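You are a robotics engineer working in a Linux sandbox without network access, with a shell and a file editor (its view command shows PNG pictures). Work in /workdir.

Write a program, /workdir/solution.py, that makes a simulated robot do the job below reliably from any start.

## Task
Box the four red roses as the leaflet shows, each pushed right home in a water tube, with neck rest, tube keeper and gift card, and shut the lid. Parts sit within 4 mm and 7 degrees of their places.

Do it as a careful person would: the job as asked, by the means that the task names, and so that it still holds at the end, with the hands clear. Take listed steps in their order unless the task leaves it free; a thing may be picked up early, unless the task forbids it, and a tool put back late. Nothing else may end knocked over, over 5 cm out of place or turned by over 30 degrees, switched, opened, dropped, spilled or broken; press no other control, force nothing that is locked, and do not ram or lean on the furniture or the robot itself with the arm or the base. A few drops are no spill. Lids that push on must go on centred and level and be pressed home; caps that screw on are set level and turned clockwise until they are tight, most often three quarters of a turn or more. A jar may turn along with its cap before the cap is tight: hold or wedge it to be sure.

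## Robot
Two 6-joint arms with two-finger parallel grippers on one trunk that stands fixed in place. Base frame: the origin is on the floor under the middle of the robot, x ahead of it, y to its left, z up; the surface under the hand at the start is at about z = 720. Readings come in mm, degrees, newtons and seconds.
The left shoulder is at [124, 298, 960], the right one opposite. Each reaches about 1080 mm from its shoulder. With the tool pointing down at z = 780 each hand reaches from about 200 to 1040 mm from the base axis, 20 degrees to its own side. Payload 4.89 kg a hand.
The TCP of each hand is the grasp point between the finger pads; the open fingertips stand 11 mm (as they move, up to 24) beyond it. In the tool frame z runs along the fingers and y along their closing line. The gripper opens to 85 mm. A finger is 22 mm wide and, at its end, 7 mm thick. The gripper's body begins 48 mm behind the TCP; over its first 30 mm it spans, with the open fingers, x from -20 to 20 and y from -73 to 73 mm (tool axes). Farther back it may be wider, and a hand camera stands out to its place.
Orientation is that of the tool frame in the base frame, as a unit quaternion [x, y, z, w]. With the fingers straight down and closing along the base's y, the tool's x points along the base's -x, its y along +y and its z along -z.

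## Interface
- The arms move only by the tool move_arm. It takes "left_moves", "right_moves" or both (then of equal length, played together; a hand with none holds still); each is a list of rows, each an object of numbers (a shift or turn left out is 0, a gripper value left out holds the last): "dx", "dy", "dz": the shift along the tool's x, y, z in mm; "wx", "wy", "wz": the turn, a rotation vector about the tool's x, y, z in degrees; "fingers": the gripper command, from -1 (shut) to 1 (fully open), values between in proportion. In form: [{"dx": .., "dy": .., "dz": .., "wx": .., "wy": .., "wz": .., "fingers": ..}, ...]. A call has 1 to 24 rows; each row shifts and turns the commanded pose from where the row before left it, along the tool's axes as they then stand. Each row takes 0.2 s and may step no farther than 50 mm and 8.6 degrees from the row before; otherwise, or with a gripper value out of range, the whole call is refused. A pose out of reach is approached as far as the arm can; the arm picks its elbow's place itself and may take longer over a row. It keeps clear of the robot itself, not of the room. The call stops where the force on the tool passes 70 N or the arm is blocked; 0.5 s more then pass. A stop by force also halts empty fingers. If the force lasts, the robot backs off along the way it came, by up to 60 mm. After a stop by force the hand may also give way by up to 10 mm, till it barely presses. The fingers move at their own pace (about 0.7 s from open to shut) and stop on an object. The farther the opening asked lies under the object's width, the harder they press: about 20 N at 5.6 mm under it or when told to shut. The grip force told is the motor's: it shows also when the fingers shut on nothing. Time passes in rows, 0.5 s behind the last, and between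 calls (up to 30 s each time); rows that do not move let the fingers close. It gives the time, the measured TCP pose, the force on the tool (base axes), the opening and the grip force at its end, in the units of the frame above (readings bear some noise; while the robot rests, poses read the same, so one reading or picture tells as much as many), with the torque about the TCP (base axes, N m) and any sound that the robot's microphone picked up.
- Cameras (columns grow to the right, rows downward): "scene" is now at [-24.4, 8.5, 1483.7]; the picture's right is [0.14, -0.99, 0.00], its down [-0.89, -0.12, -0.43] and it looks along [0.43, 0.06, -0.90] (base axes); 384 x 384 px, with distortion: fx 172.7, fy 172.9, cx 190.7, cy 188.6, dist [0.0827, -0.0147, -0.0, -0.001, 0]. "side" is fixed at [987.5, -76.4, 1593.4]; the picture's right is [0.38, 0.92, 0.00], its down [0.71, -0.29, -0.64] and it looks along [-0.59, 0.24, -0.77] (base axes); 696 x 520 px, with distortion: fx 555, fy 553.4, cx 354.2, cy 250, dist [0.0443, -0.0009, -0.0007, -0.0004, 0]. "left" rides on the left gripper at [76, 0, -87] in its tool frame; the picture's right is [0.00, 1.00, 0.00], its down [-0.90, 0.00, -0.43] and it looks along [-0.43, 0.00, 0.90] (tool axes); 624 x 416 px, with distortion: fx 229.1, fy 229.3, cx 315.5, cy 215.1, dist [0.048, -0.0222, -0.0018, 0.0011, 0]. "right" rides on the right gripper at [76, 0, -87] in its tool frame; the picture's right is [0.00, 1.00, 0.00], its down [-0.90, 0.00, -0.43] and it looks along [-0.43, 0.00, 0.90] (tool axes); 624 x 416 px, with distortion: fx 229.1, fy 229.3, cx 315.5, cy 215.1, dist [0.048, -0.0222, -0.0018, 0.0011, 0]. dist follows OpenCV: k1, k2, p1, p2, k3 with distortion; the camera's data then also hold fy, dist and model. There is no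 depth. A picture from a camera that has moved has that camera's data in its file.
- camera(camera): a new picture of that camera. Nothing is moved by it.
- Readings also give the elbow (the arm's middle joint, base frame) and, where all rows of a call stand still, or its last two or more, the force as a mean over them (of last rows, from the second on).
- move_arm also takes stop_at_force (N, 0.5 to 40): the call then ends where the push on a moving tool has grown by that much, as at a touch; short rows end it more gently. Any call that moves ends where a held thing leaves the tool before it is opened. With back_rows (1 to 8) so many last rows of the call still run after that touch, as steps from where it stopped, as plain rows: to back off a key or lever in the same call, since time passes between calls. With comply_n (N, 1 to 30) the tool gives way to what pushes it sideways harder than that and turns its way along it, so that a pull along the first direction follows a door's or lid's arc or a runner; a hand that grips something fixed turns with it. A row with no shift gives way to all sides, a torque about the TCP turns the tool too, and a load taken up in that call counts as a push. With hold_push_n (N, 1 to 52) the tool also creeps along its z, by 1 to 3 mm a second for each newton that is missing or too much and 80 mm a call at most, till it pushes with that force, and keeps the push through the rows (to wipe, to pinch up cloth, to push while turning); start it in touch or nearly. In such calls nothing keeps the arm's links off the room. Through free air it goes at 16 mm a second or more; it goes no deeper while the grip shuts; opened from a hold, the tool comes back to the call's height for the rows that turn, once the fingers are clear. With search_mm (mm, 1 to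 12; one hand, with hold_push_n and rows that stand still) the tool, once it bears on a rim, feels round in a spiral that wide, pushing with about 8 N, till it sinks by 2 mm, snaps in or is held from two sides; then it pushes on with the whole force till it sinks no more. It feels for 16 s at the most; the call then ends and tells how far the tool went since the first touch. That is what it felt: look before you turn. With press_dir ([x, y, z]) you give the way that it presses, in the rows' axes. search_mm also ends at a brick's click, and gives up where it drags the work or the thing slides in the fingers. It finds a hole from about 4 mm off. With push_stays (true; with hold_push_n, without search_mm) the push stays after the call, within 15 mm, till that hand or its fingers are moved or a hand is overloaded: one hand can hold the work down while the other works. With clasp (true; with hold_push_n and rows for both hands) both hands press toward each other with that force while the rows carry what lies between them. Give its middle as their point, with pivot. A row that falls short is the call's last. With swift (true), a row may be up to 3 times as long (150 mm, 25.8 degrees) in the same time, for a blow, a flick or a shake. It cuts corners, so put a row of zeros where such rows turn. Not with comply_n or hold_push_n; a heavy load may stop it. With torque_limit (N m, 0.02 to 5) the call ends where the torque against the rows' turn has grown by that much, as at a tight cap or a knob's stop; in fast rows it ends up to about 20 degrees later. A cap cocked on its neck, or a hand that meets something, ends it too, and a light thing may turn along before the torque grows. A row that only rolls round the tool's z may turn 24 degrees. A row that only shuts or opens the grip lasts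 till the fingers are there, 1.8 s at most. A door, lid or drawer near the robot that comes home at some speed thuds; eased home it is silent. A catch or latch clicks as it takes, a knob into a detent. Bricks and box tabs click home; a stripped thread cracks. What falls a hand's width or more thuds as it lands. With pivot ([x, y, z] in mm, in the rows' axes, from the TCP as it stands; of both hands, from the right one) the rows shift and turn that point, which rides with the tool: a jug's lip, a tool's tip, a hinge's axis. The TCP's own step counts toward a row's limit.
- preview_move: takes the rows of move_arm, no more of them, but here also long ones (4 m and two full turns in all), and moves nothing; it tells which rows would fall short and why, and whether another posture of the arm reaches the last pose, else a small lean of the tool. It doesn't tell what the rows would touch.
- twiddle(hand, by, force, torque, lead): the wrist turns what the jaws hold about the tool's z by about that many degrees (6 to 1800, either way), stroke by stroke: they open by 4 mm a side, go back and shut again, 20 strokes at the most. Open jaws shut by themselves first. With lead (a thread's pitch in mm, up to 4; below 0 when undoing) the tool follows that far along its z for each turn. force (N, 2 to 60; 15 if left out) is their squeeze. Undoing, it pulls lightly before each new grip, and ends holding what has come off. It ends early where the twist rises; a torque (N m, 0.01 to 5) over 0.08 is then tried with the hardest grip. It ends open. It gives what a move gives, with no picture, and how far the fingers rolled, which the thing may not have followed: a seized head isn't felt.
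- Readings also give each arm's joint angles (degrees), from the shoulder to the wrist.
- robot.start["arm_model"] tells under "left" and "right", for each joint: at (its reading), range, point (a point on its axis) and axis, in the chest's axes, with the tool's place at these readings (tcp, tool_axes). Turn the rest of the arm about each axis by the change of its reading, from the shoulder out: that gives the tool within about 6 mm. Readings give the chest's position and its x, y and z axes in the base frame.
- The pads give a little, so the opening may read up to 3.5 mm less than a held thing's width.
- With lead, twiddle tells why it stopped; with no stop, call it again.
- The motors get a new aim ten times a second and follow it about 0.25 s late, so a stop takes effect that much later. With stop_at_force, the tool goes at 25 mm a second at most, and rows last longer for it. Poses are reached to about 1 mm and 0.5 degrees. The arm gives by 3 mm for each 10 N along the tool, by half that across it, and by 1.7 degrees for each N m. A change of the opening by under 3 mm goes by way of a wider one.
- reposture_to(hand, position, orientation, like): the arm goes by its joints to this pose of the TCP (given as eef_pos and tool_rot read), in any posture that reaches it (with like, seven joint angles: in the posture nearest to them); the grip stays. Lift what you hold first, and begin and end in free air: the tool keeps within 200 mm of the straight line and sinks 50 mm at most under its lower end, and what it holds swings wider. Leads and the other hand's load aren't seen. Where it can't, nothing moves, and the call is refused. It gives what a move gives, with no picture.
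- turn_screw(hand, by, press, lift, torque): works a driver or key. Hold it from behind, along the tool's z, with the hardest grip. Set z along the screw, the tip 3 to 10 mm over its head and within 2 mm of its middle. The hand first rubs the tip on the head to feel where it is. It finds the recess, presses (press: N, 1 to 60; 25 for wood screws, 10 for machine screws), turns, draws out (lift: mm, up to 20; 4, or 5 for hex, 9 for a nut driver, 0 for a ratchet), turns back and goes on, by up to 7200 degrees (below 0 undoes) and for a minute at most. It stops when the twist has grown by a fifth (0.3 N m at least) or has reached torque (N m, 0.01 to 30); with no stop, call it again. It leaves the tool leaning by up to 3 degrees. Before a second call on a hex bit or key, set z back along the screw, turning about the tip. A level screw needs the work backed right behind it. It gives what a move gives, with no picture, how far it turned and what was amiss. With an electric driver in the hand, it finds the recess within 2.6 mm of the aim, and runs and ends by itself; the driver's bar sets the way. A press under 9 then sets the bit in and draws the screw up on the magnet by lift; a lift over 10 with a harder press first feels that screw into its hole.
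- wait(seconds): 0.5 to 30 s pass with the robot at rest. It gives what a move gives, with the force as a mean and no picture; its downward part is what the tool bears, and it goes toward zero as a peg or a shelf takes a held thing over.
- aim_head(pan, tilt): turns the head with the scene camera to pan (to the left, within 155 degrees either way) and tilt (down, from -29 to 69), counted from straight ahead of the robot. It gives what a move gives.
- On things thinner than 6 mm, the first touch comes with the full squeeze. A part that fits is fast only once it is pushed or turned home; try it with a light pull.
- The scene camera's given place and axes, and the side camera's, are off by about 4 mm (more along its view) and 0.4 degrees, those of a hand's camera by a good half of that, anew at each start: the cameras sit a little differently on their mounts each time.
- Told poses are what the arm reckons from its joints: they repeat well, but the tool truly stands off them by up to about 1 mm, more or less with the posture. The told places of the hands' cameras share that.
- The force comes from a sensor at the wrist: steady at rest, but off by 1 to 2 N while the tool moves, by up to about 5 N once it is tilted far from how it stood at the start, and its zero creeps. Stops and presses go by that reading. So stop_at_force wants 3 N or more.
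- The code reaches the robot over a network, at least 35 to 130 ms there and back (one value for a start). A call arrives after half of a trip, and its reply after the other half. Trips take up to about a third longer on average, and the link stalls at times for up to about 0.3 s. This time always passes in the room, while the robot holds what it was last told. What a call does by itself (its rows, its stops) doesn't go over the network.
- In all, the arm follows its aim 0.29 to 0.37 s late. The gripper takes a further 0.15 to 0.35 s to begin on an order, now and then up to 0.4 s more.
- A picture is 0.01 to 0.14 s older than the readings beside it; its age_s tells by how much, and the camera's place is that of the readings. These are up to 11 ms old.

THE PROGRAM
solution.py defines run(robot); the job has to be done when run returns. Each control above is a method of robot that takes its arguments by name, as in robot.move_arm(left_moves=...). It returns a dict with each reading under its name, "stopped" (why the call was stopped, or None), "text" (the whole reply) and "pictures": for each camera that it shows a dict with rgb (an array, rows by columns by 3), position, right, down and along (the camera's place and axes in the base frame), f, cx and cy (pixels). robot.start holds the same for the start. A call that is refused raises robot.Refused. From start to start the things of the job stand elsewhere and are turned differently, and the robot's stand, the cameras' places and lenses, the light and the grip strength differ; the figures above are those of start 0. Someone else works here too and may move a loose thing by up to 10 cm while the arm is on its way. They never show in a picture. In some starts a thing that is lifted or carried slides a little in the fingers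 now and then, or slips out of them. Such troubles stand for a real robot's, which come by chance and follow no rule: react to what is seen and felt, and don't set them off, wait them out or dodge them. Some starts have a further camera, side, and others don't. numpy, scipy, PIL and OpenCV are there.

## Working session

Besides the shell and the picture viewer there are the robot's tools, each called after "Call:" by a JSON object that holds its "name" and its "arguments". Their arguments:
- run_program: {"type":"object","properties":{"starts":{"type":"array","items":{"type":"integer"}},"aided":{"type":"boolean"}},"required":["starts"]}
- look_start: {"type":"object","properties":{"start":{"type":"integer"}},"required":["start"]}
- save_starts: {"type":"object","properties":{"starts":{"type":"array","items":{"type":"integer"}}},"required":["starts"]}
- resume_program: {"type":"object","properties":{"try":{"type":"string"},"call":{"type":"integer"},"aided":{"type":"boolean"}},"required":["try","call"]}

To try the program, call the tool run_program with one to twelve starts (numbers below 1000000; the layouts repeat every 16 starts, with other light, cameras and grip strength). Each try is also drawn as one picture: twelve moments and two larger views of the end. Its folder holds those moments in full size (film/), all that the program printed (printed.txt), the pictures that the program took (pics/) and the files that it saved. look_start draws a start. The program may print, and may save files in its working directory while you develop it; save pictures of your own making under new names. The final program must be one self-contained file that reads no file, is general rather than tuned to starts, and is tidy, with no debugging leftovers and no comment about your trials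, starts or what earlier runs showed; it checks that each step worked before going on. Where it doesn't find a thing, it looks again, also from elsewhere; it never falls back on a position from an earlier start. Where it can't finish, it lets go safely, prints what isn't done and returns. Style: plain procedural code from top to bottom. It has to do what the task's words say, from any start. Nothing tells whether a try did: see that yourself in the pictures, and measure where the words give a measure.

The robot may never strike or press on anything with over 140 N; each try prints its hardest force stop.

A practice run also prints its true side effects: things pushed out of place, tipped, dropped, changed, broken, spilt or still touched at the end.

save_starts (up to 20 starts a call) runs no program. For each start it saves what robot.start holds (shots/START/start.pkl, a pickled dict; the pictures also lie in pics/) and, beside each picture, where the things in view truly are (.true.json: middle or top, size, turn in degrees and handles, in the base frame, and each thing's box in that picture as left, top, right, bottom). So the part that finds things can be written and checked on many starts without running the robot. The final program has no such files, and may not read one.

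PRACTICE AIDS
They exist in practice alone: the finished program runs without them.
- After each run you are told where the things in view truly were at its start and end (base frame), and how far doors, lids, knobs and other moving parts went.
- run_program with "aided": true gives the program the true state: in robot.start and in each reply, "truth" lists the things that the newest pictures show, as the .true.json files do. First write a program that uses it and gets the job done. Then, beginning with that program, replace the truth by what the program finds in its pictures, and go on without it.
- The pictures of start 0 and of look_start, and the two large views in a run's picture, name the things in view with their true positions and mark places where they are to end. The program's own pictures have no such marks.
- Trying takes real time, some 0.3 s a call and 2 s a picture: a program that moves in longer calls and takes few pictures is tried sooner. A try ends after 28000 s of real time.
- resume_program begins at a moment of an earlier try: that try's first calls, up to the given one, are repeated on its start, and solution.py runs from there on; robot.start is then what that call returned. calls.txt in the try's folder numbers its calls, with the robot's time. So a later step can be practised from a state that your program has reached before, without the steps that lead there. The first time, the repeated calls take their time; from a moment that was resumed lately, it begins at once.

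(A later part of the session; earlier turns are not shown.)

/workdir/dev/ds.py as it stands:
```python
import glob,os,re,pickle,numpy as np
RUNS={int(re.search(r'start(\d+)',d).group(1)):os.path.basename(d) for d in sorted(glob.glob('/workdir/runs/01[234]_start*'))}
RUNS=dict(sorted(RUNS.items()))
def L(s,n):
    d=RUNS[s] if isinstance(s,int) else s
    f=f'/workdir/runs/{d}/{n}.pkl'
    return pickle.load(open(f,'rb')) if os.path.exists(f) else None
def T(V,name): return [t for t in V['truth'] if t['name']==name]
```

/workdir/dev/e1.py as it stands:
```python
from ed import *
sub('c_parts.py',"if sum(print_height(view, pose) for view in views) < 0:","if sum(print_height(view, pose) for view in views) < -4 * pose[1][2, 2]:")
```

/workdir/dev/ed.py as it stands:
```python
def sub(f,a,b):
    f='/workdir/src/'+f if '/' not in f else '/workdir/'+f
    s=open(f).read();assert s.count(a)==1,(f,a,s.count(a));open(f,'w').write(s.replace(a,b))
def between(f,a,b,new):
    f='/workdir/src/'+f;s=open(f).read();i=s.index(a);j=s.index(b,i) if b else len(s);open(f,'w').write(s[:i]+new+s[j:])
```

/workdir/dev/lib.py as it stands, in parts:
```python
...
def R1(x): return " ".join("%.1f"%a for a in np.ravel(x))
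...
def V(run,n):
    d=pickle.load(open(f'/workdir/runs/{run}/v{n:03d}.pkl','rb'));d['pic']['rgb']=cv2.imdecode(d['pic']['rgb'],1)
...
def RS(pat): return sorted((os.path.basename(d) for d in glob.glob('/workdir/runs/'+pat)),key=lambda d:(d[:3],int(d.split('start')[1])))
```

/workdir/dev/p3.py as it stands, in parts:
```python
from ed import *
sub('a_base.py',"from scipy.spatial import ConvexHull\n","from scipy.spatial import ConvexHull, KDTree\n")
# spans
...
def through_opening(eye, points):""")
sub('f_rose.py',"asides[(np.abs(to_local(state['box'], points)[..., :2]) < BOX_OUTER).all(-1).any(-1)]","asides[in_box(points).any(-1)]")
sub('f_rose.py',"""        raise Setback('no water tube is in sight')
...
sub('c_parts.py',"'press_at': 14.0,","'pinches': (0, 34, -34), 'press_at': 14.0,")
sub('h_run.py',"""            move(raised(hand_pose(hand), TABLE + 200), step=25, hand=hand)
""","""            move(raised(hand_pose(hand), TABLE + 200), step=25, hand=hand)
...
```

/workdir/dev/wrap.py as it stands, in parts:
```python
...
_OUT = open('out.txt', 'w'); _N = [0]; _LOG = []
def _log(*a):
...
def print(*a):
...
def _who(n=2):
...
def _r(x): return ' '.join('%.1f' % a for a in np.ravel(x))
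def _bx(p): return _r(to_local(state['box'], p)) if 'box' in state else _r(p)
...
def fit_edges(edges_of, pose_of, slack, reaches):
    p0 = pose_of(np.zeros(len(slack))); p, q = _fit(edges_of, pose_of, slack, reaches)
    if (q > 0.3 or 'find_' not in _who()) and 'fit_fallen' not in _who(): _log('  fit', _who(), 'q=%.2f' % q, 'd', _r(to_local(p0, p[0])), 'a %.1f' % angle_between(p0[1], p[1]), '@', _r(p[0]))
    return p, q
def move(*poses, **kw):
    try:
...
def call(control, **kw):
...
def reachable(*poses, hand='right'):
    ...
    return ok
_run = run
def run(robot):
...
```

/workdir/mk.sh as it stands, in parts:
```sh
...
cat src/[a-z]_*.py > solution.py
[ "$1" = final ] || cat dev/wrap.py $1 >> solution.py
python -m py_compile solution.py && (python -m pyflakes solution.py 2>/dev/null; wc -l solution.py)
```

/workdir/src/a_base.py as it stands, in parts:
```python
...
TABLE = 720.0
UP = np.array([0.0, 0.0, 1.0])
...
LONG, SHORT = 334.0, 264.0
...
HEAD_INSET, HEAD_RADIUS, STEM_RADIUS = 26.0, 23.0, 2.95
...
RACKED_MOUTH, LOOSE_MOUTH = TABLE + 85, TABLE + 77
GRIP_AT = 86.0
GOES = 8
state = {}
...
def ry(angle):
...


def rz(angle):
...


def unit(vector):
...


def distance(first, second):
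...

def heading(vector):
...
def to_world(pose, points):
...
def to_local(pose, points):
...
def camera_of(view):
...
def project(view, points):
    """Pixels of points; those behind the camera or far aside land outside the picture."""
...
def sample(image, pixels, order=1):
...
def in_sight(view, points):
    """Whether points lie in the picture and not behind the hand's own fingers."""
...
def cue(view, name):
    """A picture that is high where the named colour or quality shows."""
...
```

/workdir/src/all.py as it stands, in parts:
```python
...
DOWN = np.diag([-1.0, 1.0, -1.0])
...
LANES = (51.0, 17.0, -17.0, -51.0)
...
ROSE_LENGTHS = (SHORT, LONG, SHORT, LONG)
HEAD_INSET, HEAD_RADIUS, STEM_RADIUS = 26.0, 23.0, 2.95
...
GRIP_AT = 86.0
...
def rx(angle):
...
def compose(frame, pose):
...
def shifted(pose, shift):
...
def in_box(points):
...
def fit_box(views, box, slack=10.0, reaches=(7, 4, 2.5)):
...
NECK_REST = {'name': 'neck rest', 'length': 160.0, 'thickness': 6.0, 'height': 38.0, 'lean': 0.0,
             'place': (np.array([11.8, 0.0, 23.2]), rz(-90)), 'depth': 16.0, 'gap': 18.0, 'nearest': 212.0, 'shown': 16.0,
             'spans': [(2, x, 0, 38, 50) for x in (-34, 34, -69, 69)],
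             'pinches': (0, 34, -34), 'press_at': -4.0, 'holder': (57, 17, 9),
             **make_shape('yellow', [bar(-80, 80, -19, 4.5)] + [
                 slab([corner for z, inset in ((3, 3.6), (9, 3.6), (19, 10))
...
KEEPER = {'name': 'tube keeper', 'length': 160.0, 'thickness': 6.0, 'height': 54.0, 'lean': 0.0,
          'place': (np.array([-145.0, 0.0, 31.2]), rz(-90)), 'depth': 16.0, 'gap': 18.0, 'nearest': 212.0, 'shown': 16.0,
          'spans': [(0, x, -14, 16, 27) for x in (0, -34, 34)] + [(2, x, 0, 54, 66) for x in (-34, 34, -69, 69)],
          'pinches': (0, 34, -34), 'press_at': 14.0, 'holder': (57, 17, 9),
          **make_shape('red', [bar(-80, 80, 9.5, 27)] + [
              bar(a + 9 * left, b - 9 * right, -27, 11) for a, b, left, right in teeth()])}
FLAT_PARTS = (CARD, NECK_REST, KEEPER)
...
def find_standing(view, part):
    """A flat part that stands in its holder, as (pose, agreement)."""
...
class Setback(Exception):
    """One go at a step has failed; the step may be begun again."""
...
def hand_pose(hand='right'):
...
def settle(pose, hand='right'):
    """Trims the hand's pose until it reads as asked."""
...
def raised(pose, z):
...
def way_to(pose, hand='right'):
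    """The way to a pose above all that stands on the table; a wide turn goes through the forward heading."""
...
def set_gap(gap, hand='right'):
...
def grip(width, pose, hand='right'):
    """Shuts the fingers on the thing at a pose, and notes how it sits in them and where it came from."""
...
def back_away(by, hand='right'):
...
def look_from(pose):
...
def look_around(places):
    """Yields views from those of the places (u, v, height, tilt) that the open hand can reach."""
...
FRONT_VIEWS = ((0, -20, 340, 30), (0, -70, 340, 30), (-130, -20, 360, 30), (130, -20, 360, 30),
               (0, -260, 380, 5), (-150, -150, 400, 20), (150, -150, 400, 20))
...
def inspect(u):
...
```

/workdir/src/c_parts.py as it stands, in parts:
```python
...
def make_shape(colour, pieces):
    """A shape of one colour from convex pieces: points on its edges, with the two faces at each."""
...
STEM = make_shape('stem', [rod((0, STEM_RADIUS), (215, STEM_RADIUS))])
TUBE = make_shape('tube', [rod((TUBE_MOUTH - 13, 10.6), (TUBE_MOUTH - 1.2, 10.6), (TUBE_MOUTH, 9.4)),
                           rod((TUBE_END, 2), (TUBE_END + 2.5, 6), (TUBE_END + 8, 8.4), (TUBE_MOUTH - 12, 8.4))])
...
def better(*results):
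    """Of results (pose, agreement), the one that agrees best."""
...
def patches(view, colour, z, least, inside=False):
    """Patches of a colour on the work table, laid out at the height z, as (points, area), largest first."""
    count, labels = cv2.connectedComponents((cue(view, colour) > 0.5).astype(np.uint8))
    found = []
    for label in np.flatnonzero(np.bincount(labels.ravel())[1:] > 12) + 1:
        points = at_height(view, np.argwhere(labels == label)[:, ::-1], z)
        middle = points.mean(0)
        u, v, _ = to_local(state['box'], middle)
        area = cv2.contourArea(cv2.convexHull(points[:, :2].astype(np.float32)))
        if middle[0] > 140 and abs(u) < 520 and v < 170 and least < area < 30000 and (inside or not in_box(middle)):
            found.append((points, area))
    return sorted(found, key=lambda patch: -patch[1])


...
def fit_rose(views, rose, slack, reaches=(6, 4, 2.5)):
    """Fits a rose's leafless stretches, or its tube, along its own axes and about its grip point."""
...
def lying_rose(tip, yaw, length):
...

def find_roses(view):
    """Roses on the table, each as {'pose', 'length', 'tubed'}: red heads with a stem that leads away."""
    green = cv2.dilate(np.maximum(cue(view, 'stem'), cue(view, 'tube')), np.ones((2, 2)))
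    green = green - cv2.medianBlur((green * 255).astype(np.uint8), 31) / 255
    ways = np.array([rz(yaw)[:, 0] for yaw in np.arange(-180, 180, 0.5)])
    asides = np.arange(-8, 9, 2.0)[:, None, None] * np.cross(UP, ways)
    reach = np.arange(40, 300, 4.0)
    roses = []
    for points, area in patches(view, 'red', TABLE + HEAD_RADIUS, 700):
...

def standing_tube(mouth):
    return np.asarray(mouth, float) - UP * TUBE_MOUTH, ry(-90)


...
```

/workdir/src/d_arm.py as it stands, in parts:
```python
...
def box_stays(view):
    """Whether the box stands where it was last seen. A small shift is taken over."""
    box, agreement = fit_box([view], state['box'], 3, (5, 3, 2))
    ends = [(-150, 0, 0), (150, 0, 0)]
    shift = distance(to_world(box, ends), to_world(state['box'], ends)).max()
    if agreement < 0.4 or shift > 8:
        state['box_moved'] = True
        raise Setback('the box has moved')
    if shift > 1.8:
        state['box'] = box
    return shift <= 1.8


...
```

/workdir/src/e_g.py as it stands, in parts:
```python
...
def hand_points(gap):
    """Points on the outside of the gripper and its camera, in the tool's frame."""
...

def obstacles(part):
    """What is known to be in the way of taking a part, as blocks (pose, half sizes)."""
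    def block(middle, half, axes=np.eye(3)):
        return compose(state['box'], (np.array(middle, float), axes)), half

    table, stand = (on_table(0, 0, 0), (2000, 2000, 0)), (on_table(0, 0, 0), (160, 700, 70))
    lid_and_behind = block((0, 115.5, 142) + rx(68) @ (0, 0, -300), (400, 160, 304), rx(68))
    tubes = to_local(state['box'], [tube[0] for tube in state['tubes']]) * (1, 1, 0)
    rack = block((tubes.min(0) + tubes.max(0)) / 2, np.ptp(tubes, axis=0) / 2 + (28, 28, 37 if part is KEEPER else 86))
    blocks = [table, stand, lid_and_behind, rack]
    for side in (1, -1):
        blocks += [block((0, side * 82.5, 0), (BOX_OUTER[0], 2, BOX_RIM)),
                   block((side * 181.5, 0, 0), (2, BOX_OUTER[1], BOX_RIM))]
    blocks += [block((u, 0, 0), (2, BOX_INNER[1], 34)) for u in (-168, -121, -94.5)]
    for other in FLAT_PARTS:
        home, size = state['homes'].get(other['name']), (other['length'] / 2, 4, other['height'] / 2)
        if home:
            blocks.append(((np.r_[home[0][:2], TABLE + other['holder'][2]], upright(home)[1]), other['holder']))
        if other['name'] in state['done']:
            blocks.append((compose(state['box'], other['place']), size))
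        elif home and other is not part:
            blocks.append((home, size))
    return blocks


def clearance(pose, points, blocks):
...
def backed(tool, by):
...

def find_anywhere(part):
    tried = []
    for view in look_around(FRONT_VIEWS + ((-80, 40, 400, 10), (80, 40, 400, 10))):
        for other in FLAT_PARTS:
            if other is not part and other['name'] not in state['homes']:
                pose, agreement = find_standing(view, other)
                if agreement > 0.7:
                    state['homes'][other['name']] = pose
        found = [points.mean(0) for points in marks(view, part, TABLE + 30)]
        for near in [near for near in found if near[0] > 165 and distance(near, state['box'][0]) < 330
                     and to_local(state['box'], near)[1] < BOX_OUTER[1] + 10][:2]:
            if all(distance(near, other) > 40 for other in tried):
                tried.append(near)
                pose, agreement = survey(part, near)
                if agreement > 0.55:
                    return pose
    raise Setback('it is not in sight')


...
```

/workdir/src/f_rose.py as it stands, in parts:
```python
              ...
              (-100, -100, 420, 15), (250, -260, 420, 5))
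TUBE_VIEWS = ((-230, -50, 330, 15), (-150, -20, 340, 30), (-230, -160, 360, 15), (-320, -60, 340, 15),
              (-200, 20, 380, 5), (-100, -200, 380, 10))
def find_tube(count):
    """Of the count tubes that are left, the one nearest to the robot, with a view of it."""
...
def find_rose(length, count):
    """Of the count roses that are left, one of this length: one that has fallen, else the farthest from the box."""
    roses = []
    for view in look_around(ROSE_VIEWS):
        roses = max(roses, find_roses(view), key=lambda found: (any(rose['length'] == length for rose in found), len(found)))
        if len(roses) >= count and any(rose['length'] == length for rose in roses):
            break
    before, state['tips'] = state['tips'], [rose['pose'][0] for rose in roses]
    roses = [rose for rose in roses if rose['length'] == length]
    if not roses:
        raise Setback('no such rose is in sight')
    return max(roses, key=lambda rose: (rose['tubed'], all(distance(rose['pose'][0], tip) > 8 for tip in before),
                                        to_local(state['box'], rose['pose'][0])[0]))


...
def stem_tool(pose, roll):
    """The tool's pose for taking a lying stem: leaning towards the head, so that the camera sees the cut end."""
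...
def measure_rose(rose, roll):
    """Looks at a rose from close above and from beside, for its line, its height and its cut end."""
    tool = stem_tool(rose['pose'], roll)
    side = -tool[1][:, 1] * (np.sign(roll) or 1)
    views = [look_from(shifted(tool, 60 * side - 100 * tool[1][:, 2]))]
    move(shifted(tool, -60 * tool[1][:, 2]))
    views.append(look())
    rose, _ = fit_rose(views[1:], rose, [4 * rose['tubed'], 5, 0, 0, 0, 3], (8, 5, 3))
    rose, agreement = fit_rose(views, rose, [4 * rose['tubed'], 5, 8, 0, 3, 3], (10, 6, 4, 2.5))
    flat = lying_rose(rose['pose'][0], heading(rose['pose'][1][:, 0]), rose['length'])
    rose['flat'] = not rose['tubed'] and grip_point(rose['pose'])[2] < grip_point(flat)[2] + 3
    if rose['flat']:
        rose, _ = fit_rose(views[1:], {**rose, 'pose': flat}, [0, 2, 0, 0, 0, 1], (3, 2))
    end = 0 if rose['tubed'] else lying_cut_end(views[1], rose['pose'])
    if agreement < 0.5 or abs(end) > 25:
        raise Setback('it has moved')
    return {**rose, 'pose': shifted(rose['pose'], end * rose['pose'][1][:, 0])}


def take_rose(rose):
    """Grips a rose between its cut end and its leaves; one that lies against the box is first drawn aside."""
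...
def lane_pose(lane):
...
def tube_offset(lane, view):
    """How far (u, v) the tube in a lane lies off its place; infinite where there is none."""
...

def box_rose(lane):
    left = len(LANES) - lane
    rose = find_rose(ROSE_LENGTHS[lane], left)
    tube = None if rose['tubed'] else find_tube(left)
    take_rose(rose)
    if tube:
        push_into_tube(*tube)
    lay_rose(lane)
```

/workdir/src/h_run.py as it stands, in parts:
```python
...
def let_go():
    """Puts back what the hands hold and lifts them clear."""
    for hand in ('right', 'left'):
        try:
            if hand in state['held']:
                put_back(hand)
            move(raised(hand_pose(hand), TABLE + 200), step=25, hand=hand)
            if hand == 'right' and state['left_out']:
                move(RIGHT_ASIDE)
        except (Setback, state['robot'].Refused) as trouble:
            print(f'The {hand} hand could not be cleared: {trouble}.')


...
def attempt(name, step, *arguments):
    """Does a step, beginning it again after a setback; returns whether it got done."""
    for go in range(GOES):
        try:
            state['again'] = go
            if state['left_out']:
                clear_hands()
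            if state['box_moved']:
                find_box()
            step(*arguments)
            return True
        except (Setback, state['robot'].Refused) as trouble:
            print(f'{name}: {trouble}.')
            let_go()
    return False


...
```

```bash
cd /workdir && for r in 031_start46 031_start53 024_start31; do grep -B8 -A22 "rose .: it slipped" runs/$r/out.txt | cut -c1-140 | grep -v find_tubes; echo; done; python - <<'E'
import cv2,numpy as np
a=cv2.imread('/workdir/runs/031_start45/film/11_314s.png');print(a.shape)
b=cv2.imread('/workdir/runs/031_start45/film/08_188s.png')
cv2.imwrite('/workdir/pics/a.png',np.hstack([b,a]))
E
```

```text
 459.9   fit take_rose/measure_rose/fit_rose q=0.80 d 0.0 0.0 -0.1 a 0.8 @ 265.6 -262.0 722.6
 459.9   fit take_rose/measure_rose/fit_rose q=0.80 d 0.0 -0.0 0.0 a 0.0 @ 265.6 -262.0 723.0
 459.9    lying_cut_end -0.8
 468.4   touch take_rose left -1.5 0.1 -3.4 
 473.2 LOOK 47 take_rose call 317
 473.2    held_cut_end -0.5
 476.6    heard: thud take_rose/move/move/play
 477.9   MOVE FAILED take_rose 430.2 -41.7 970.2 at 409.5 -117.8 971.0 None []
 477.9 >>> rose 4: it slipped out of the fingers.
 485.3 LOOK 48 find_rose call 326
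 485.3   fit find_rose/find_roses/fit_rose q=0.97 d -4.6 -0.2 -0.0 a 0.5 @ 277.2 -260.5 722.7
 491.2 LOOK 49 find_tube call 330
 498.1 LOOK 50 take_rose/measure_rose call 334
 500.4 LOOK 51 take_rose/measure_rose call 337
 500.4   fit take_rose/measure_rose/fit_rose q=0.83 d 0.0 -1.3 -0.0 a 0.3 @ 277.2 -261.8 722.7
 500.4   fit take_rose/measure_rose/fit_rose q=0.82 d 0.0 0.1 0.4 a 1.7 @ 277.3 -261.7 723.1
 500.4   fit take_rose/measure_rose/fit_rose q=0.79 d 0.0 -0.1 -0.0 a 0.0 @ 277.3 -261.8 723.0
 500.4    lying_cut_end -1.0
 505.7   touch take_rose left -1.6 -0.2 -3.1 
 511.5 LOOK 52 take_rose call 346
 511.5    held_cut_end -0.2
 520.2 LOOK 53 push_into_tube call 351
 520.2    held_cut_end 0.0
 520.2   fit push_into_tube q=0.85 d 1.7 -0.0 0.9 a 0.0 @ 530.7 216.4 740.2
 520.2   fit push_into_tube q=0.78 d -0.0 -0.2 0.4 a 0.0 @ 530.3 216.2 740.5
 528.6    heard: snap push_into_tube/move/move/play
 528.6   touch push_into_tube left 0.0 -0.0 -6.2 
 545.5 LOOK 54 lay_rose/hover_over_box call 366
 545.5   fit lay_rose/hover_over_box/box_stays/fit_box q=0.99 d 0.5 0.7 0.0 a 0.2 @ 476.9 -22.2 720.0
 545.5   fit lay_rose q=0.96 d 1.1 0.2 2.7 a 1.6 @ 428.6 142.1 802.3

 468.9 LOOK 43 take_rose/measure_rose call 303
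 471.3 LOOK 44 take_rose/measure_rose call 306
 471.3   fit take_rose/measure_rose/fit_rose q=0.97 d 0.0 0.9 0.0 a 0.4 @ 215.5 -156.4 722.8
 471.3   fit take_rose/measure_rose/fit_rose q=0.94 d 0.0 0.1 -0.9 a 0.7 @ 215.6 -156.3 721.9
 471.3   fit take_rose/measure_rose/fit_rose q=0.96 d 0.0 -0.1 -0.0 a 0.0 @ 215.6 -156.4 723.0
 471.3    lying_cut_end -0.5
 478.0   touch take_rose left -0.6 0.1 -1.5 
 483.5   MOVE FAILED take_rose 329.5 -156.9 812.7 at 330.4 -157.5 813.1 None []
 483.5 >>> rose 3: it slipped out of the fingers.
 491.7 LOOK 45 find_rose call 321
 491.7   fit find_rose/find_roses/fit_rose q=1.00 d -3.4 -0.5 0.0 a 0.3 @ 215.9 -114.9 722.8
 491.7   fit find_rose/find_roses/fit_rose q=0.97 d -2.3 0.1 -0.0 a 0.1 @ 221.5 -152.0 722.8
 498.2 LOOK 46 find_tube call 325
 505.1 LOOK 47 take_rose/measure_rose call 329
 507.5 LOOK 48 take_rose/measure_rose call 332
 507.5   fit take_rose/measure_rose/fit_rose q=0.96 d 0.0 0.5 0.0 a 0.0 @ 221.5 -151.5 722.8
 507.5   fit take_rose/measure_rose/fit_rose q=0.96 d 0.0 0.1 -0.7 a 0.6 @ 221.6 -151.4 722.1
 507.5   fit take_rose/measure_rose/fit_rose q=0.95 d 0.0 -0.1 -0.0 a 0.0 @ 221.6 -151.5 723.0
 507.5    lying_cut_end -1.0
 517.7   touch take_rose left -0.4 -0.4 -1.5 
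 522.8 LOOK 49 take_rose call 344
 522.8    held_cut_end 0.5
 531.7 LOOK 50 push_into_tube call 349
 531.7    held_cut_end -0.2
 531.7   fit push_into_tube q=0.90 d 2.8 0.1 1.2 a 0.0 @ 419.2 355.6 741.3
 531.7   fit push_into_tube q=0.83 d 0.0 0.8 -0.8 a 0.0 @ 420.0 356.4 740.5
 542.5    heard: snap push_into_tube/move/move/play
 542.5   touch push_into_tube left 0.5 -0.3 -7.1 
 556.4 LOOK 51 lay_rose/hover_over_box call 363

 597.2 LOOK 57 take_rose/measure_rose call 382
 599.7 LOOK 58 take_rose/measure_rose call 385
 599.7   fit take_rose/measure_rose/fit_rose q=0.96 d 0.0 1.7 -0.0 a 0.2 @ 316.2 -212.6 722.8
 599.7   fit take_rose/measure_rose/fit_rose q=0.92 d 0.0 0.1 -0.3 a 0.2 @ 316.2 -212.5 722.5
 599.7   fit take_rose/measure_rose/fit_rose q=0.95 d 0.0 -0.0 -0.0 a 0.0 @ 316.2 -212.6 723.0
 599.7    lying_cut_end -0.5
 609.7   touch take_rose left -1.9 -0.0 -3.2 
 614.1   MOVE FAILED take_rose 412.0 -213.5 776.5 at 411.6 -213.2 776.8 None []
 614.1 >>> rose 4: it slipped out of the fingers.
 623.0 LOOK 59 find_rose call 402
 623.0   fit find_rose/find_roses/fit_rose q=1.00 d -3.9 -0.7 -0.0 a 0.3 @ 316.0 -213.8 722.7
 629.2 LOOK 60 find_tube call 406
 636.3 LOOK 61 take_rose/measure_rose call 410
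 638.7 LOOK 62 take_rose/measure_rose call 413
 638.7   fit take_rose/measure_rose/fit_rose q=0.94 d 0.0 1.7 0.0 a 0.0 @ 316.0 -212.1 722.7
 638.7   fit take_rose/measure_rose/fit_rose q=0.93 d 0.0 -0.1 0.7 a 0.4 @ 316.0 -212.1 723.4
 638.7   fit take_rose/measure_rose/fit_rose q=0.92 d 0.0 0.1 -0.0 a 0.0 @ 316.0 -212.0 723.0
 638.7    lying_cut_end -1.5
 648.7   touch take_rose left -1.6 0.6 -3.4 
 654.8 LOOK 63 take_rose call 426
 654.8    held_cut_end 0.2
 663.9 LOOK 64 push_into_tube call 431
 663.9    held_cut_end 0.2
 663.9   fit push_into_tube q=0.71 d 3.7 -0.3 2.1 a 0.0 @ 604.8 277.8 742.2
 663.9   fit push_into_tube q=0.81 d 0.0 1.4 -2.3 a 0.0 @ 607.0 279.3 740.5
 677.1    heard: snap push_into_tube/move/move/play
 677.1   touch push_into_tube left 0.2 0.2 -6.7 
 694.5 LOOK 65 lay_rose/hover_over_box call 450
 694.5   fit lay_rose/hover_over_box/box_stays/fit_box q=0.95 d 1.2 -0.3 0.0 a 0.1 @ 514.2 25.7 720.0
 694.5   fit lay_rose q=0.97 d 1.3 0.0 4.0 a 1.5 @ 467.2 190.4 804.5

(400, 640, 3)
```

View /workdir/pics/a.png

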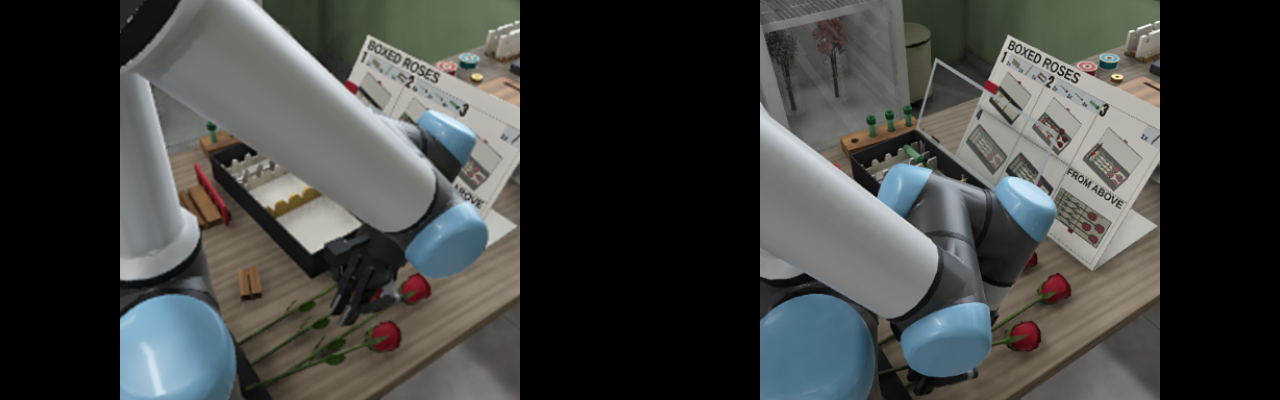

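```bash
cd /workdir && cp -r src src_031 && cd dev && python - <<'E'
from ed import *
sub('a_base.py','GRIP_AT = 86.0','GRIP_AT = 88.0')
sub('d_arm.py','''    box, agreement = fit_box([view], state['box'], 3, (5, 3, 2))
''','''    box, agreement = better(fit_box([view], state['box'], 3, (5, 3, 2)), fit_box([view], state['box'], 10, (10, 6, 3, 2)))
''')
between('c_parts.py','def find_roses(view):','def standing_tube','''def green_along(view, points):
    """How much of something thin and green shows at points."""
    if 'green' not in view:
        green = cv2.dilate(np.maximum(cue(view, 'stem'), cue(view, 'tube')), np.ones((2, 2)))
        view['green'] = green - cv2.medianBlur((green * 255).astype(np.uint8), 31) / 255
    return sample(view['green'], project(view, points), order=0)


def stem_lines(view, inside=False):
    """Yields (head, way towards it) for red heads with a stem that leads away, as if they lay on the table."""
    ways = np.array([rz(yaw)[:, 0] for yaw in np.arange(-180, 180, 0.5)])
    asides = np.arange(-8, 9, 2.0)[:, None, None] * np.cross(UP, ways)
    for points, area in patches(view, 'red', TABLE + HEAD_RADIUS, 700, inside):
        count = max(1, round(area / 2400))
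        flat = points[:, :2].astype(np.float32)
        for head in cv2.kmeans(flat, count, None, (cv2.TERM_CRITERIA_MAX_ITER, 20, 0), 3, cv2.KMEANS_PP_CENTERS)[2]:
            heads = np.r_[head, TABLE + HEAD_RADIUS] + asides
            score = green_along(view, heads[:, :, None] - (ways + UP / 13.5)[:, None] * ANY_STEM).mean(-1)
            best = np.unravel_index(score.argmax(), score.shape)
            if score[best] > 0.3:
                yield heads[best], unit(ways[best[1]] + UP / 13.5)


def stem_length(views, head, way):
    """The length of the rose along a line; None if the stretch that tells is out of sight."""
    line = head - way * LONG_STEM
    values = [green_along(view, line[in_sight(view, line)]) for view in views]
    values = [value.mean() for value in values if len(value) >= 4]
    return (LONG if np.mean(values) > 0.25 else SHORT) if values else None


def fit_new_rose(views, pose, length, slack):
    beside = to_world(pose, [(x, y, 6) for x in range(5, 60, 5) for y in (-5, 5)])
    tubed = np.mean([sample(cue(view, 'tube'), project(view, beside)) for view in views]) > 0.3
    return fit_rose(views, {'pose': pose, 'length': length, 'tubed': bool(tubed)}, slack)


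def find_roses(view):
    """Roses that lie on the table, each as {'pose', 'length', 'tubed'}."""
    roses = []
    for head, way in stem_lines(view):
        length = stem_length([view], head, way)
        if length:
            pose = lying_rose(head - way * (length - HEAD_INSET), heading(way), length)
            rose, agreement = fit_new_rose([view], pose, length, [6, 10, 0, 0, 0, 3])
            if agreement > 0.4 and all(distance(rose['pose'][0], other['pose'][0]) > 15 for other in roses):
                roses.append(rose)
    return roses


def head_of(rose):
    return to_world(rose['pose'], (rose['length'] - HEAD_INSET, 0, 0))


def locate_roses(views):
    """Roses however they lie: one view gives a stem's line, and the others how high its ends are."""
    found = []
    for view in views:
        eye = camera_of(view)[0]
        for head, way in stem_lines(view, inside=True):
            heads, tails = (eye + (point - eye) * (TABLE + heights[:, None] - eye[2]) / (point[2] - eye[2])
                            for point, heights in ((head, np.arange(19.0, 125, 3)), (head - 200 * way, np.arange(2.0, 125, 3))))
            ways = unit(heads[:, None] - tails)
            lines = heads[:, None, None] - ways[:, :, None] * ANY_STEM
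            seeing = [other for other in views if in_sight(other, head - way * ANY_STEM).mean() > 0.5]
            score = sum(green_along(other, lines).mean(-1)
                        + sample(cue(other, 'red'), project(other, heads))[:, None] / 2 for other in seeing)
            if len(seeing) > 1:
                best = np.unravel_index(score.argmax(), score.shape)
                head, way = heads[best[0]], ways[best]
                length = stem_length(seeing, head, way) or SHORT
                pose = head - way * (length - HEAD_INSET), rz(heading(way)) @ ry(-np.degrees(np.arcsin(way[2])))
                found.append(fit_new_rose(seeing, pose, length, [4, 5, 6, 0, 3, 3]))
    roses = []
    for rose, agreement in sorted(found, key=lambda result: -result[1]):
        if agreement > 0.4 and all(distance(head_of(rose), head_of(other)) > 30 for other in roses):
            roses.append(rose)
    return roses


''')
sub('c_parts.py',"TUBE = make_shape('tube'","""# How far behind the middle of its head any rose has stem, and only a long one.
ANY_STEM, LONG_STEM = np.arange(40, 235, 4.0)[:, None], np.arange(260, 300, 4.0)[:, None]
TUBE = make_shape('tube'""")
sub('c_parts.py','''        u, v, _ = to_local(state['box'], middle)
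''','''        u, v, _ = to_local(state['box'], middle)
''')
E
cat > q3.py <<'E'
from lib import *
# single-view regression against the logs
import re
bad=0;n=0;vs=[]
for run in RS('031_*'):
    lines=open(f'/workdir/runs/{run}/out.txt').read().split('\n')
    for i,l in enumerate(lines):
        if 'LOOK' in l and l.split()[3]=='find_rose':
            k=int(l.split()[2]);old=[]
            for x in lines[i+1:]:
                if 'find_roses' not in x: break
                if float(re.search(r'q=(\S+)',x)[1])>0.4: old.append(np.array(x.split('@')[1].split(),float))
            if n>60: continue
            v=V(run,k);new=find_roses(v);n+=1
            vs+=[to_local(state['box'],head_of(r))[1] for r in new]
            if len(new)!=len(old) or any(min(distance(r['pose'][0],o) for o in old)>3 for r in new): bad+=1;print(run,k,[R1(o) for o in old],[R1(r['pose'][0]) for r in new])
print(n,bad,max(vs))
t=time.time();views=[V('031_start45',k) for k in (26,27,28)];print([(R1(r['pose'][0]),R1(head_of(r)),r['length']) for r in locate_roses(views)],time.time()-t)
E
python q3.py
```

```text
61 0 139.87548014524256
[('460.4 137.5 757.5', '469.8 -99.7 774.5', 264.0)] 0.8671412467956543
```

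```bash
cd /workdir && cat dev/drop2.py; echo ------; cat dev/t3.py | head -40; echo -----; cat dev/drop1.py | head -40; cat dev/ev.py
```

```text
# ---- drop survey
import random as _rnd
_play = play; _D = {'n': None}
def play(rows, hand, **kw):
    if hand in state['held'] and _D['n'] is not None and 'carry' in [f.name for f in _tb.extract_stack()]:
        if _D['n'] < len(rows):
            rows[_D['n']]['fingers'] = (state['held'][hand]['width'] + 4) / 42.5 - 1; _log('DROP at row', _D['n'], 'from', _r(hand_pose(hand)[0])); _D['n'] = None
            call('move_arm', **{hand + '_moves': rows[:24]}); set_gap(16, hand); raise Setback('it slipped out of the fingers')
        _D['n'] -= len(rows)
    return _play(rows, hand, **kw)
def run(robot):
    state.update(robot=robot, reply=robot.start, mount={}, white={}, held={}, homes={}, done=[], tips=[], tubes=[], left_out=True, calibrated=False, box_moved=False, snapped=False, again=False)
    _rnd.seed(int(robot.start['pictures']['scene']['rgb'].sum()))
    attempt('box', find_box)
    try:
        for part in PARTS:
            _D['n'] = _rnd.randrange(2, 9)
            if not attempt(part['name'], box_part, part): break
            state['done'].append(part['name'])
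    except Exception: _OUT.write(_tb.format_exc()); _OUT.flush()
    _pk.dump(_LOG, open('log.pkl', 'wb'))
GOES = 4
PARTS = (CARD, NECK_REST, KEEPER)
GOES = 3
------
from lib import *
for l in LOGS('029_start2'):
    if 'span_lying' in l[2]:
        t=[x for x in (l[5] or []) if x['name']=='gift card']
        print(l[0],l[1],l[2][-30:],(R1(t[0]['centre']),t[0]['yaw'],t[0].get('tilt')) if t else '',(l[6] or '')[:90])
-----

# ---- drop survey
import random as _rnd
_play = play; _D = {'n': None}
def play(rows, hand, **kw):
    if hand in state['held'] and _D['n'] is not None and 'carry' in [f.name for f in _tb.extract_stack()]:
        if _D['n'] < len(rows):
            rows[_D['n']]['fingers'] = (state['held'][hand]['width'] + 4) / 42.5 - 1; _log('DROP at row', _D['n'], 'from', _r(hand_pose(hand)[0])); _D['n'] = None
            call('move_arm', **{hand + '_moves': rows[:24]}); set_gap(16, hand); raise Setback('it slipped out of the fingers')
        _D['n'] -= len(rows)
    return _play(rows, hand, **kw)
def _survey(part):
    _D['n'] = _rnd.randrange(2, 11)
    try: box_part(part)
    except Setback as e: _log('setback', e)
    let_go()
    v = next(look_around(FRONT_VIEWS)); t = [x for x in _LOG[-1][5] if x['name'] == part['name']]
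    _log('LIES', part['name'], t, _bx(t[0]['centre']) if t else '')
    if t:
        c = np.array(t[0]['centre'])
        for dy in (-60, 60):
            axes = ry(15) @ DOWN; look_from((np.r_[max(c[0] + 110, 340), c[1] + dy, TABLE + 160], axes))
def run(robot):
    state.update(robot=robot, reply=robot.start, mount={}, white={}, held={}, tips=[], calibrated=False, box_moved=False, snapped=False, again=False)
    _rnd.seed(int(robot.start['pictures']['scene']['rgb'].sum()))
    clear_hands(); find_box()
    for part in (CARD, NECK_REST, KEEPER): _survey(part)
    _pk.dump(_LOG, open('log.pkl', 'wb'))
from lib import *
import sys
for run in RS(sys.argv[1]):
    print('#',run);Lg=LOGS(run);last={};ev=[]
    for i,l in enumerate(Lg):
        for t in l[5] or []:
            if t['name'] in ('long rose box','tube rack','card holder','slotted block','rose box leaflet','rose box lid'):
                if t['name'] in last and distance(last[t['name']],t['centre'])>6: ev.append((l[1],'  !! %s call %d %s %s hand %s'%(t['name'],i+1,l[2][-50:],R1(np.subtract(t['centre'],last[t['name']])),R1(l[3][0]))))
                last[t['name']]=t['centre']
    for x in open(f'../runs/{run}/out.txt'):
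        if any(k in x for k in ('>>>','->','FALLEN','FAILED','DROP','heard','Error','====')) or ('touch' in x and 'take_fallen' in x):
            if 'q=0.00' not in x: ev.append((float(x[:6]) if x[5:6].isdigit() else 1e4,x[7:].rstrip().replace('take_fallen/','')[:170]))
    for t,e in sorted(ev,key=lambda e:e[0]): print('%.0f'%t,e)
```

```bash
cd /workdir/dev && python - <<'E'
from ed import *
# holders seen in passing
sub('e_g.py','''def find_anywhere(part):
    tried = []
    for view in look_around(FRONT_VIEWS + ((-80, 40, 400, 10), (80, 40, 400, 10))):
        for other in FLAT_PARTS:
            if other is not part and other['name'] not in state['homes']:
                pose, agreement = find_standing(view, other)
                if agreement > 0.7:
                    state['homes'][other['name']] = pose
''','''def note_homes(view, but=None):
    """Notes where flat parts stand in their holders, so that the hands can keep clear of them."""
    for part in FLAT_PARTS:
        if part is not but and part['name'] not in state['homes']:
            pose, agreement = find_standing(view, part)
            if agreement > 0.7:
                state['homes'][part['name']] = pose


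def find_anywhere(part):
    tried = []
    for view in look_around(FRONT_VIEWS + ((-80, 40, 400, 10), (80, 40, 400, 10))):
        note_homes(view, but=part)
''')
sub('e_g.py','def obstacles(part):','def obstacles(part=None):')
sub('f_rose.py','''    views = [look_from(shifted(tool, 60 * side - 100 * tool[1][:, 2]))]
    move(shifted(tool, -60 * tool[1][:, 2]))
''','''    beside = shifted(backed(tool, 100), 60 * side)
    if not reachable(*way_to(beside), backed(tool, 60), tool):
        raise Setback('it is out of reach')
    views = [look_from(beside)]
    move(backed(tool, 60))
''')
sub('f_rose.py','''def box_rose(lane):
    left = len(LANES) - lane
    rose = find_rose(ROSE_LENGTHS[lane], left)
    tube = None if rose['tubed'] else find_tube(left)
    take_rose(rose)
''','''def rose_blocks(roses):
    return [(compose(rose['pose'], (np.array([x, 0, 0]), np.eye(3))), half) for rose in roses for x, half in (
        (rose['length'] / 2, (rose['length'] / 2, 3, 3)), (rose['length'] - HEAD_INSET, (HEAD_INSET, 20, 20)),
        (26, np.array([38, 10, 10]) * rose['tubed']))]


def lies_badly(rose, others):
    """Whether a rose is propped up, turned aside, over the box, or too close to others for the usual grip."""
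    pose = rose['pose']
    return (pose[0][2] > TABLE + 18 or head_of(rose)[2] > TABLE + 38 or abs(heading(pose[1][:, 0])) > 40
            or in_box(np.linspace(pose[0], head_of(rose))).any()
            or clearance(stem_tool(pose, 0), hand_points(16), rose_blocks(others) + obstacles()[1:2]) < 0)


def stray_grips(rose, blocks):
    """Yields (place along the stem, the tool's pose in the rose's frame) where there is room for the fingers."""
    for roll, at, lean, yaw in product((0, 15, -15, 30, -30, 42, -42), (180, GRIP_AT, 165, 195, 55), (0, 30, -30), (0, 180)):
        hold = backed((np.array([at, 0.0, 0]), rx(roll) @ ry(lean) @ rz(yaw) @ DOWN), 19)
        tool = compose(rose['pose'], hold)
        if tool[1][0, 0] < 0.5 and all(clearance(backed(tool, by), hand_points(17), blocks) > 0.5 for by in (3, 25, 50)):
            yield hold


def bring_back(rose, others, views, home):
    """Takes a rose wherever there is room on its stem, and lays it flat at its home."""
    home = lying_rose(to_world(home, (15, 0, 0)), heading(home[1][:, 0]), rose['length'])
    for hold in stray_grips(rose, obstacles() + rose_blocks(others)):
        tool, down = compose(rose['pose'], hold), compose(home, hold)
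        way = [raised(tool, TABLE + 290), raised(down, TABLE + 290), shifted(down, 50 * UP)]
        if reachable(*way_to(backed(tool, 70)), tool, *way, down):
            break
    else:
        raise Setback('there is no room to get at it')
    set_gap(17)
    rose, _ = fit_rose(views + [look_from(backed(tool, 70))] * 3, rose, [1, 4, 3, 0, 2, 2], (10, 6, 3))
    tool = compose(rose['pose'], hold)
    move(backed(tool, 35))
    settle(backed(tool, 35))
    move(tool, step=4, touch=3.5)
    if to_local(tool, hand_pose()[0])[2] < -5:
        back_away(40)
        raise Setback('the fingers met something')
    grip(2 * STEM_RADIUS, rose['pose'])
    state['held']['right']['trail'] = [down, way[-1], way[1]]
    move(shifted(hand_pose(), 40 * UP), step=8)
    move(*way, step=30)
    move(shifted(down, -3 * UP), step=4, touch=3.5)
    set_gap(17)
    back_away(60)


def gather_rose(lane):
    """Looks all round for a rose that has fallen badly, and brings it back."""
    views = list(look_around(STRAY_VIEWS))
    for view in views:
        note_homes(view)
    roses = locate_roses(views)
    laid = [{'pose': lane_pose(k), 'length': ROSE_LENGTHS[k], 'tubed': True} for k in range(lane)]
    roses = [rose for rose in roses if all(distance(head_of(rose), head_of(other)) > 24 for other in laid)]
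    for rose in sorted(roses, key=lambda rose: -distance(rose['pose'][0], state['tips']).min()):
        others = [other for other in roses if other is not rose] + laid
        if lies_badly(rose, others):
            bring_back(rose, others, views, state['homes'][lane])
            return


def box_rose(lane):
    if state['again'] and lane in state['homes']:
        if (np.abs(tube_offset(lane, inspect(KEEPER['place'][0][0]))) < 4.5).all():
            return
        if state['again'] % 3:
            gather_rose(lane)
    left = len(LANES) - lane
    rose = find_rose(ROSE_LENGTHS[lane], left)
    tube = None if rose['tubed'] else find_tube(left)
    state['homes'].setdefault(lane, rose['pose'])
    take_rose(rose)
''')
sub('f_rose.py','''TUBE_VIEWS =''','''STRAY_VIEWS = ((380, -60, 400, 15), (260, -170, 400, 5), (170, 0, 400, 20), (40, -150, 400, 8), (-70, 0, 400, 20),
               (-200, -120, 400, 10))
TUBE_VIEWS =''')
sub('f_rose.py','''    """Yields (place along the stem, the tool's pose in the rose's frame) where there is room for the fingers."""''','''    """Yields poses of the tool, in a rose's frame, that have its stem between the fingers and touch nothing else."""''')
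sub('f_rose.py',"before, state['tips'] = state['tips'], [rose['pose'][0] for rose in roses]","before, state['tips'] = state['tips'], [rose['pose'][0] for rose in roses] or state['tips']")
sub('h_run.py','''            move(raised(hand_pose(hand), TABLE + 200), step=25, hand=hand)
''','''            # Close to the robot's body the hand can only rise by going forward.
            ups = [raised(shifted(hand_pose(hand), (ahead, 0, 0)), TABLE + 200) for ahead in (0, 40, 90)]
            move(next((up for up in ups if reachable(up, hand=hand)), ups[0]), step=25, hand=hand)
''')
sub('h_run.py','''            print(f'{name}: {trouble}.')
''','''            print(f'{name}: {trouble}.')
            state['box_moved'] |= go % 3 == 2
''')
sub('dev/wrap.py','''_run = run''','''_lr, _bb = locate_roses, bring_back
def locate_roses(views):
    rs = _lr(views); T = [t for l in _LOG[-24:] for t in (l[5] or []) if 'red rose' in t['name']]
    for r in rs:
        mid = to_world(r['pose'], (r['length'] / 2, 0, 0)); t = min(T, key=lambda t: distance(t['centre'], mid)) if T else None
        _log('  ROSE', r['length'], r['tubed'], 'tip', _bx(r['pose'][0]), 'head', _bx(head_of(r)), 'yaw %.0f' % heading(r['pose'][1][:, 0]), *(('|', t['name'][:5], 'err', _r(to_local(r['pose'], t['centre']) - (r['length'] / 2, 0, 0))) if t else ()))
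    return rs
def bring_back(rose, *a):
    _log('  -> bring_back', _bx(rose['pose'][0])); return _bb(rose, *a)
_run = run''')
sub('dev/wrap.py',"if (q > 0.3 or 'find_' not in _who()) and 'fit_fallen' not in _who():","if (q > 0.3 or 'find_' not in _who()) and 'fit_fallen' not in _who() and 'locate_roses' not in _who():")
sub('dev/ev.py',"'FALLEN',","'FALLEN','ROSE',")
sub('dev/ev.py',"'take_fallen' in x)","('take_fallen' in x or 'bring_back' in x))")
E
cat > drop4.py <<'E'

# ---- rose drop survey
import random as _rnd
_play = play; _D = {'n': None}
def play(rows, hand, **kw):
    if hand in state['held'] and _D['n'] is not None and 'carry' in [f.name for f in _tb.extract_stack()]:
        if _D['n'] < len(rows):
            rows[_D['n']]['fingers'] = 11 / 42.5 - 1; _log('DROP at row', _D['n'], 'of', len(rows), _who(), 'from', _bx(hand_pose(hand)[0])); n = _D['n']; _D['n'] = None
            call('move_arm', **{hand + '_moves': rows[:24]}); set_gap(16, hand); raise Setback('it slipped out of the fingers')
        _D['n'] -= len(rows)
    return _play(rows, hand, **kw)
def run(robot):
    state.update(robot=robot, reply=robot.start, mount={}, white={}, held={}, homes={}, done=[], tips=[], tubes=[], left_out=True, calibrated=False, box_moved=False, snapped=False, again=False)
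    _rnd.seed(int(robot.start['pictures']['scene']['rgb'].sum()))
    attempt('box', find_box)
    try:
        attempt('neck rest', box_part, NECK_REST); state['done'].append('neck rest')
        for lane in range(4):
            _D['n'] = _rnd.randrange(*DROPS)
            if not attempt(f'rose {lane + 1}', box_rose, lane): break
    except Exception: _OUT.write(_tb.format_exc()); _OUT.flush()
    _pk.dump(_LOG, open('log.pkl', 'wb'))
GOES = 4
DROPS = (8, 30)
E
cd .. && ./mk.sh dev/drop4.py
```

```text
1854 solution.py
```

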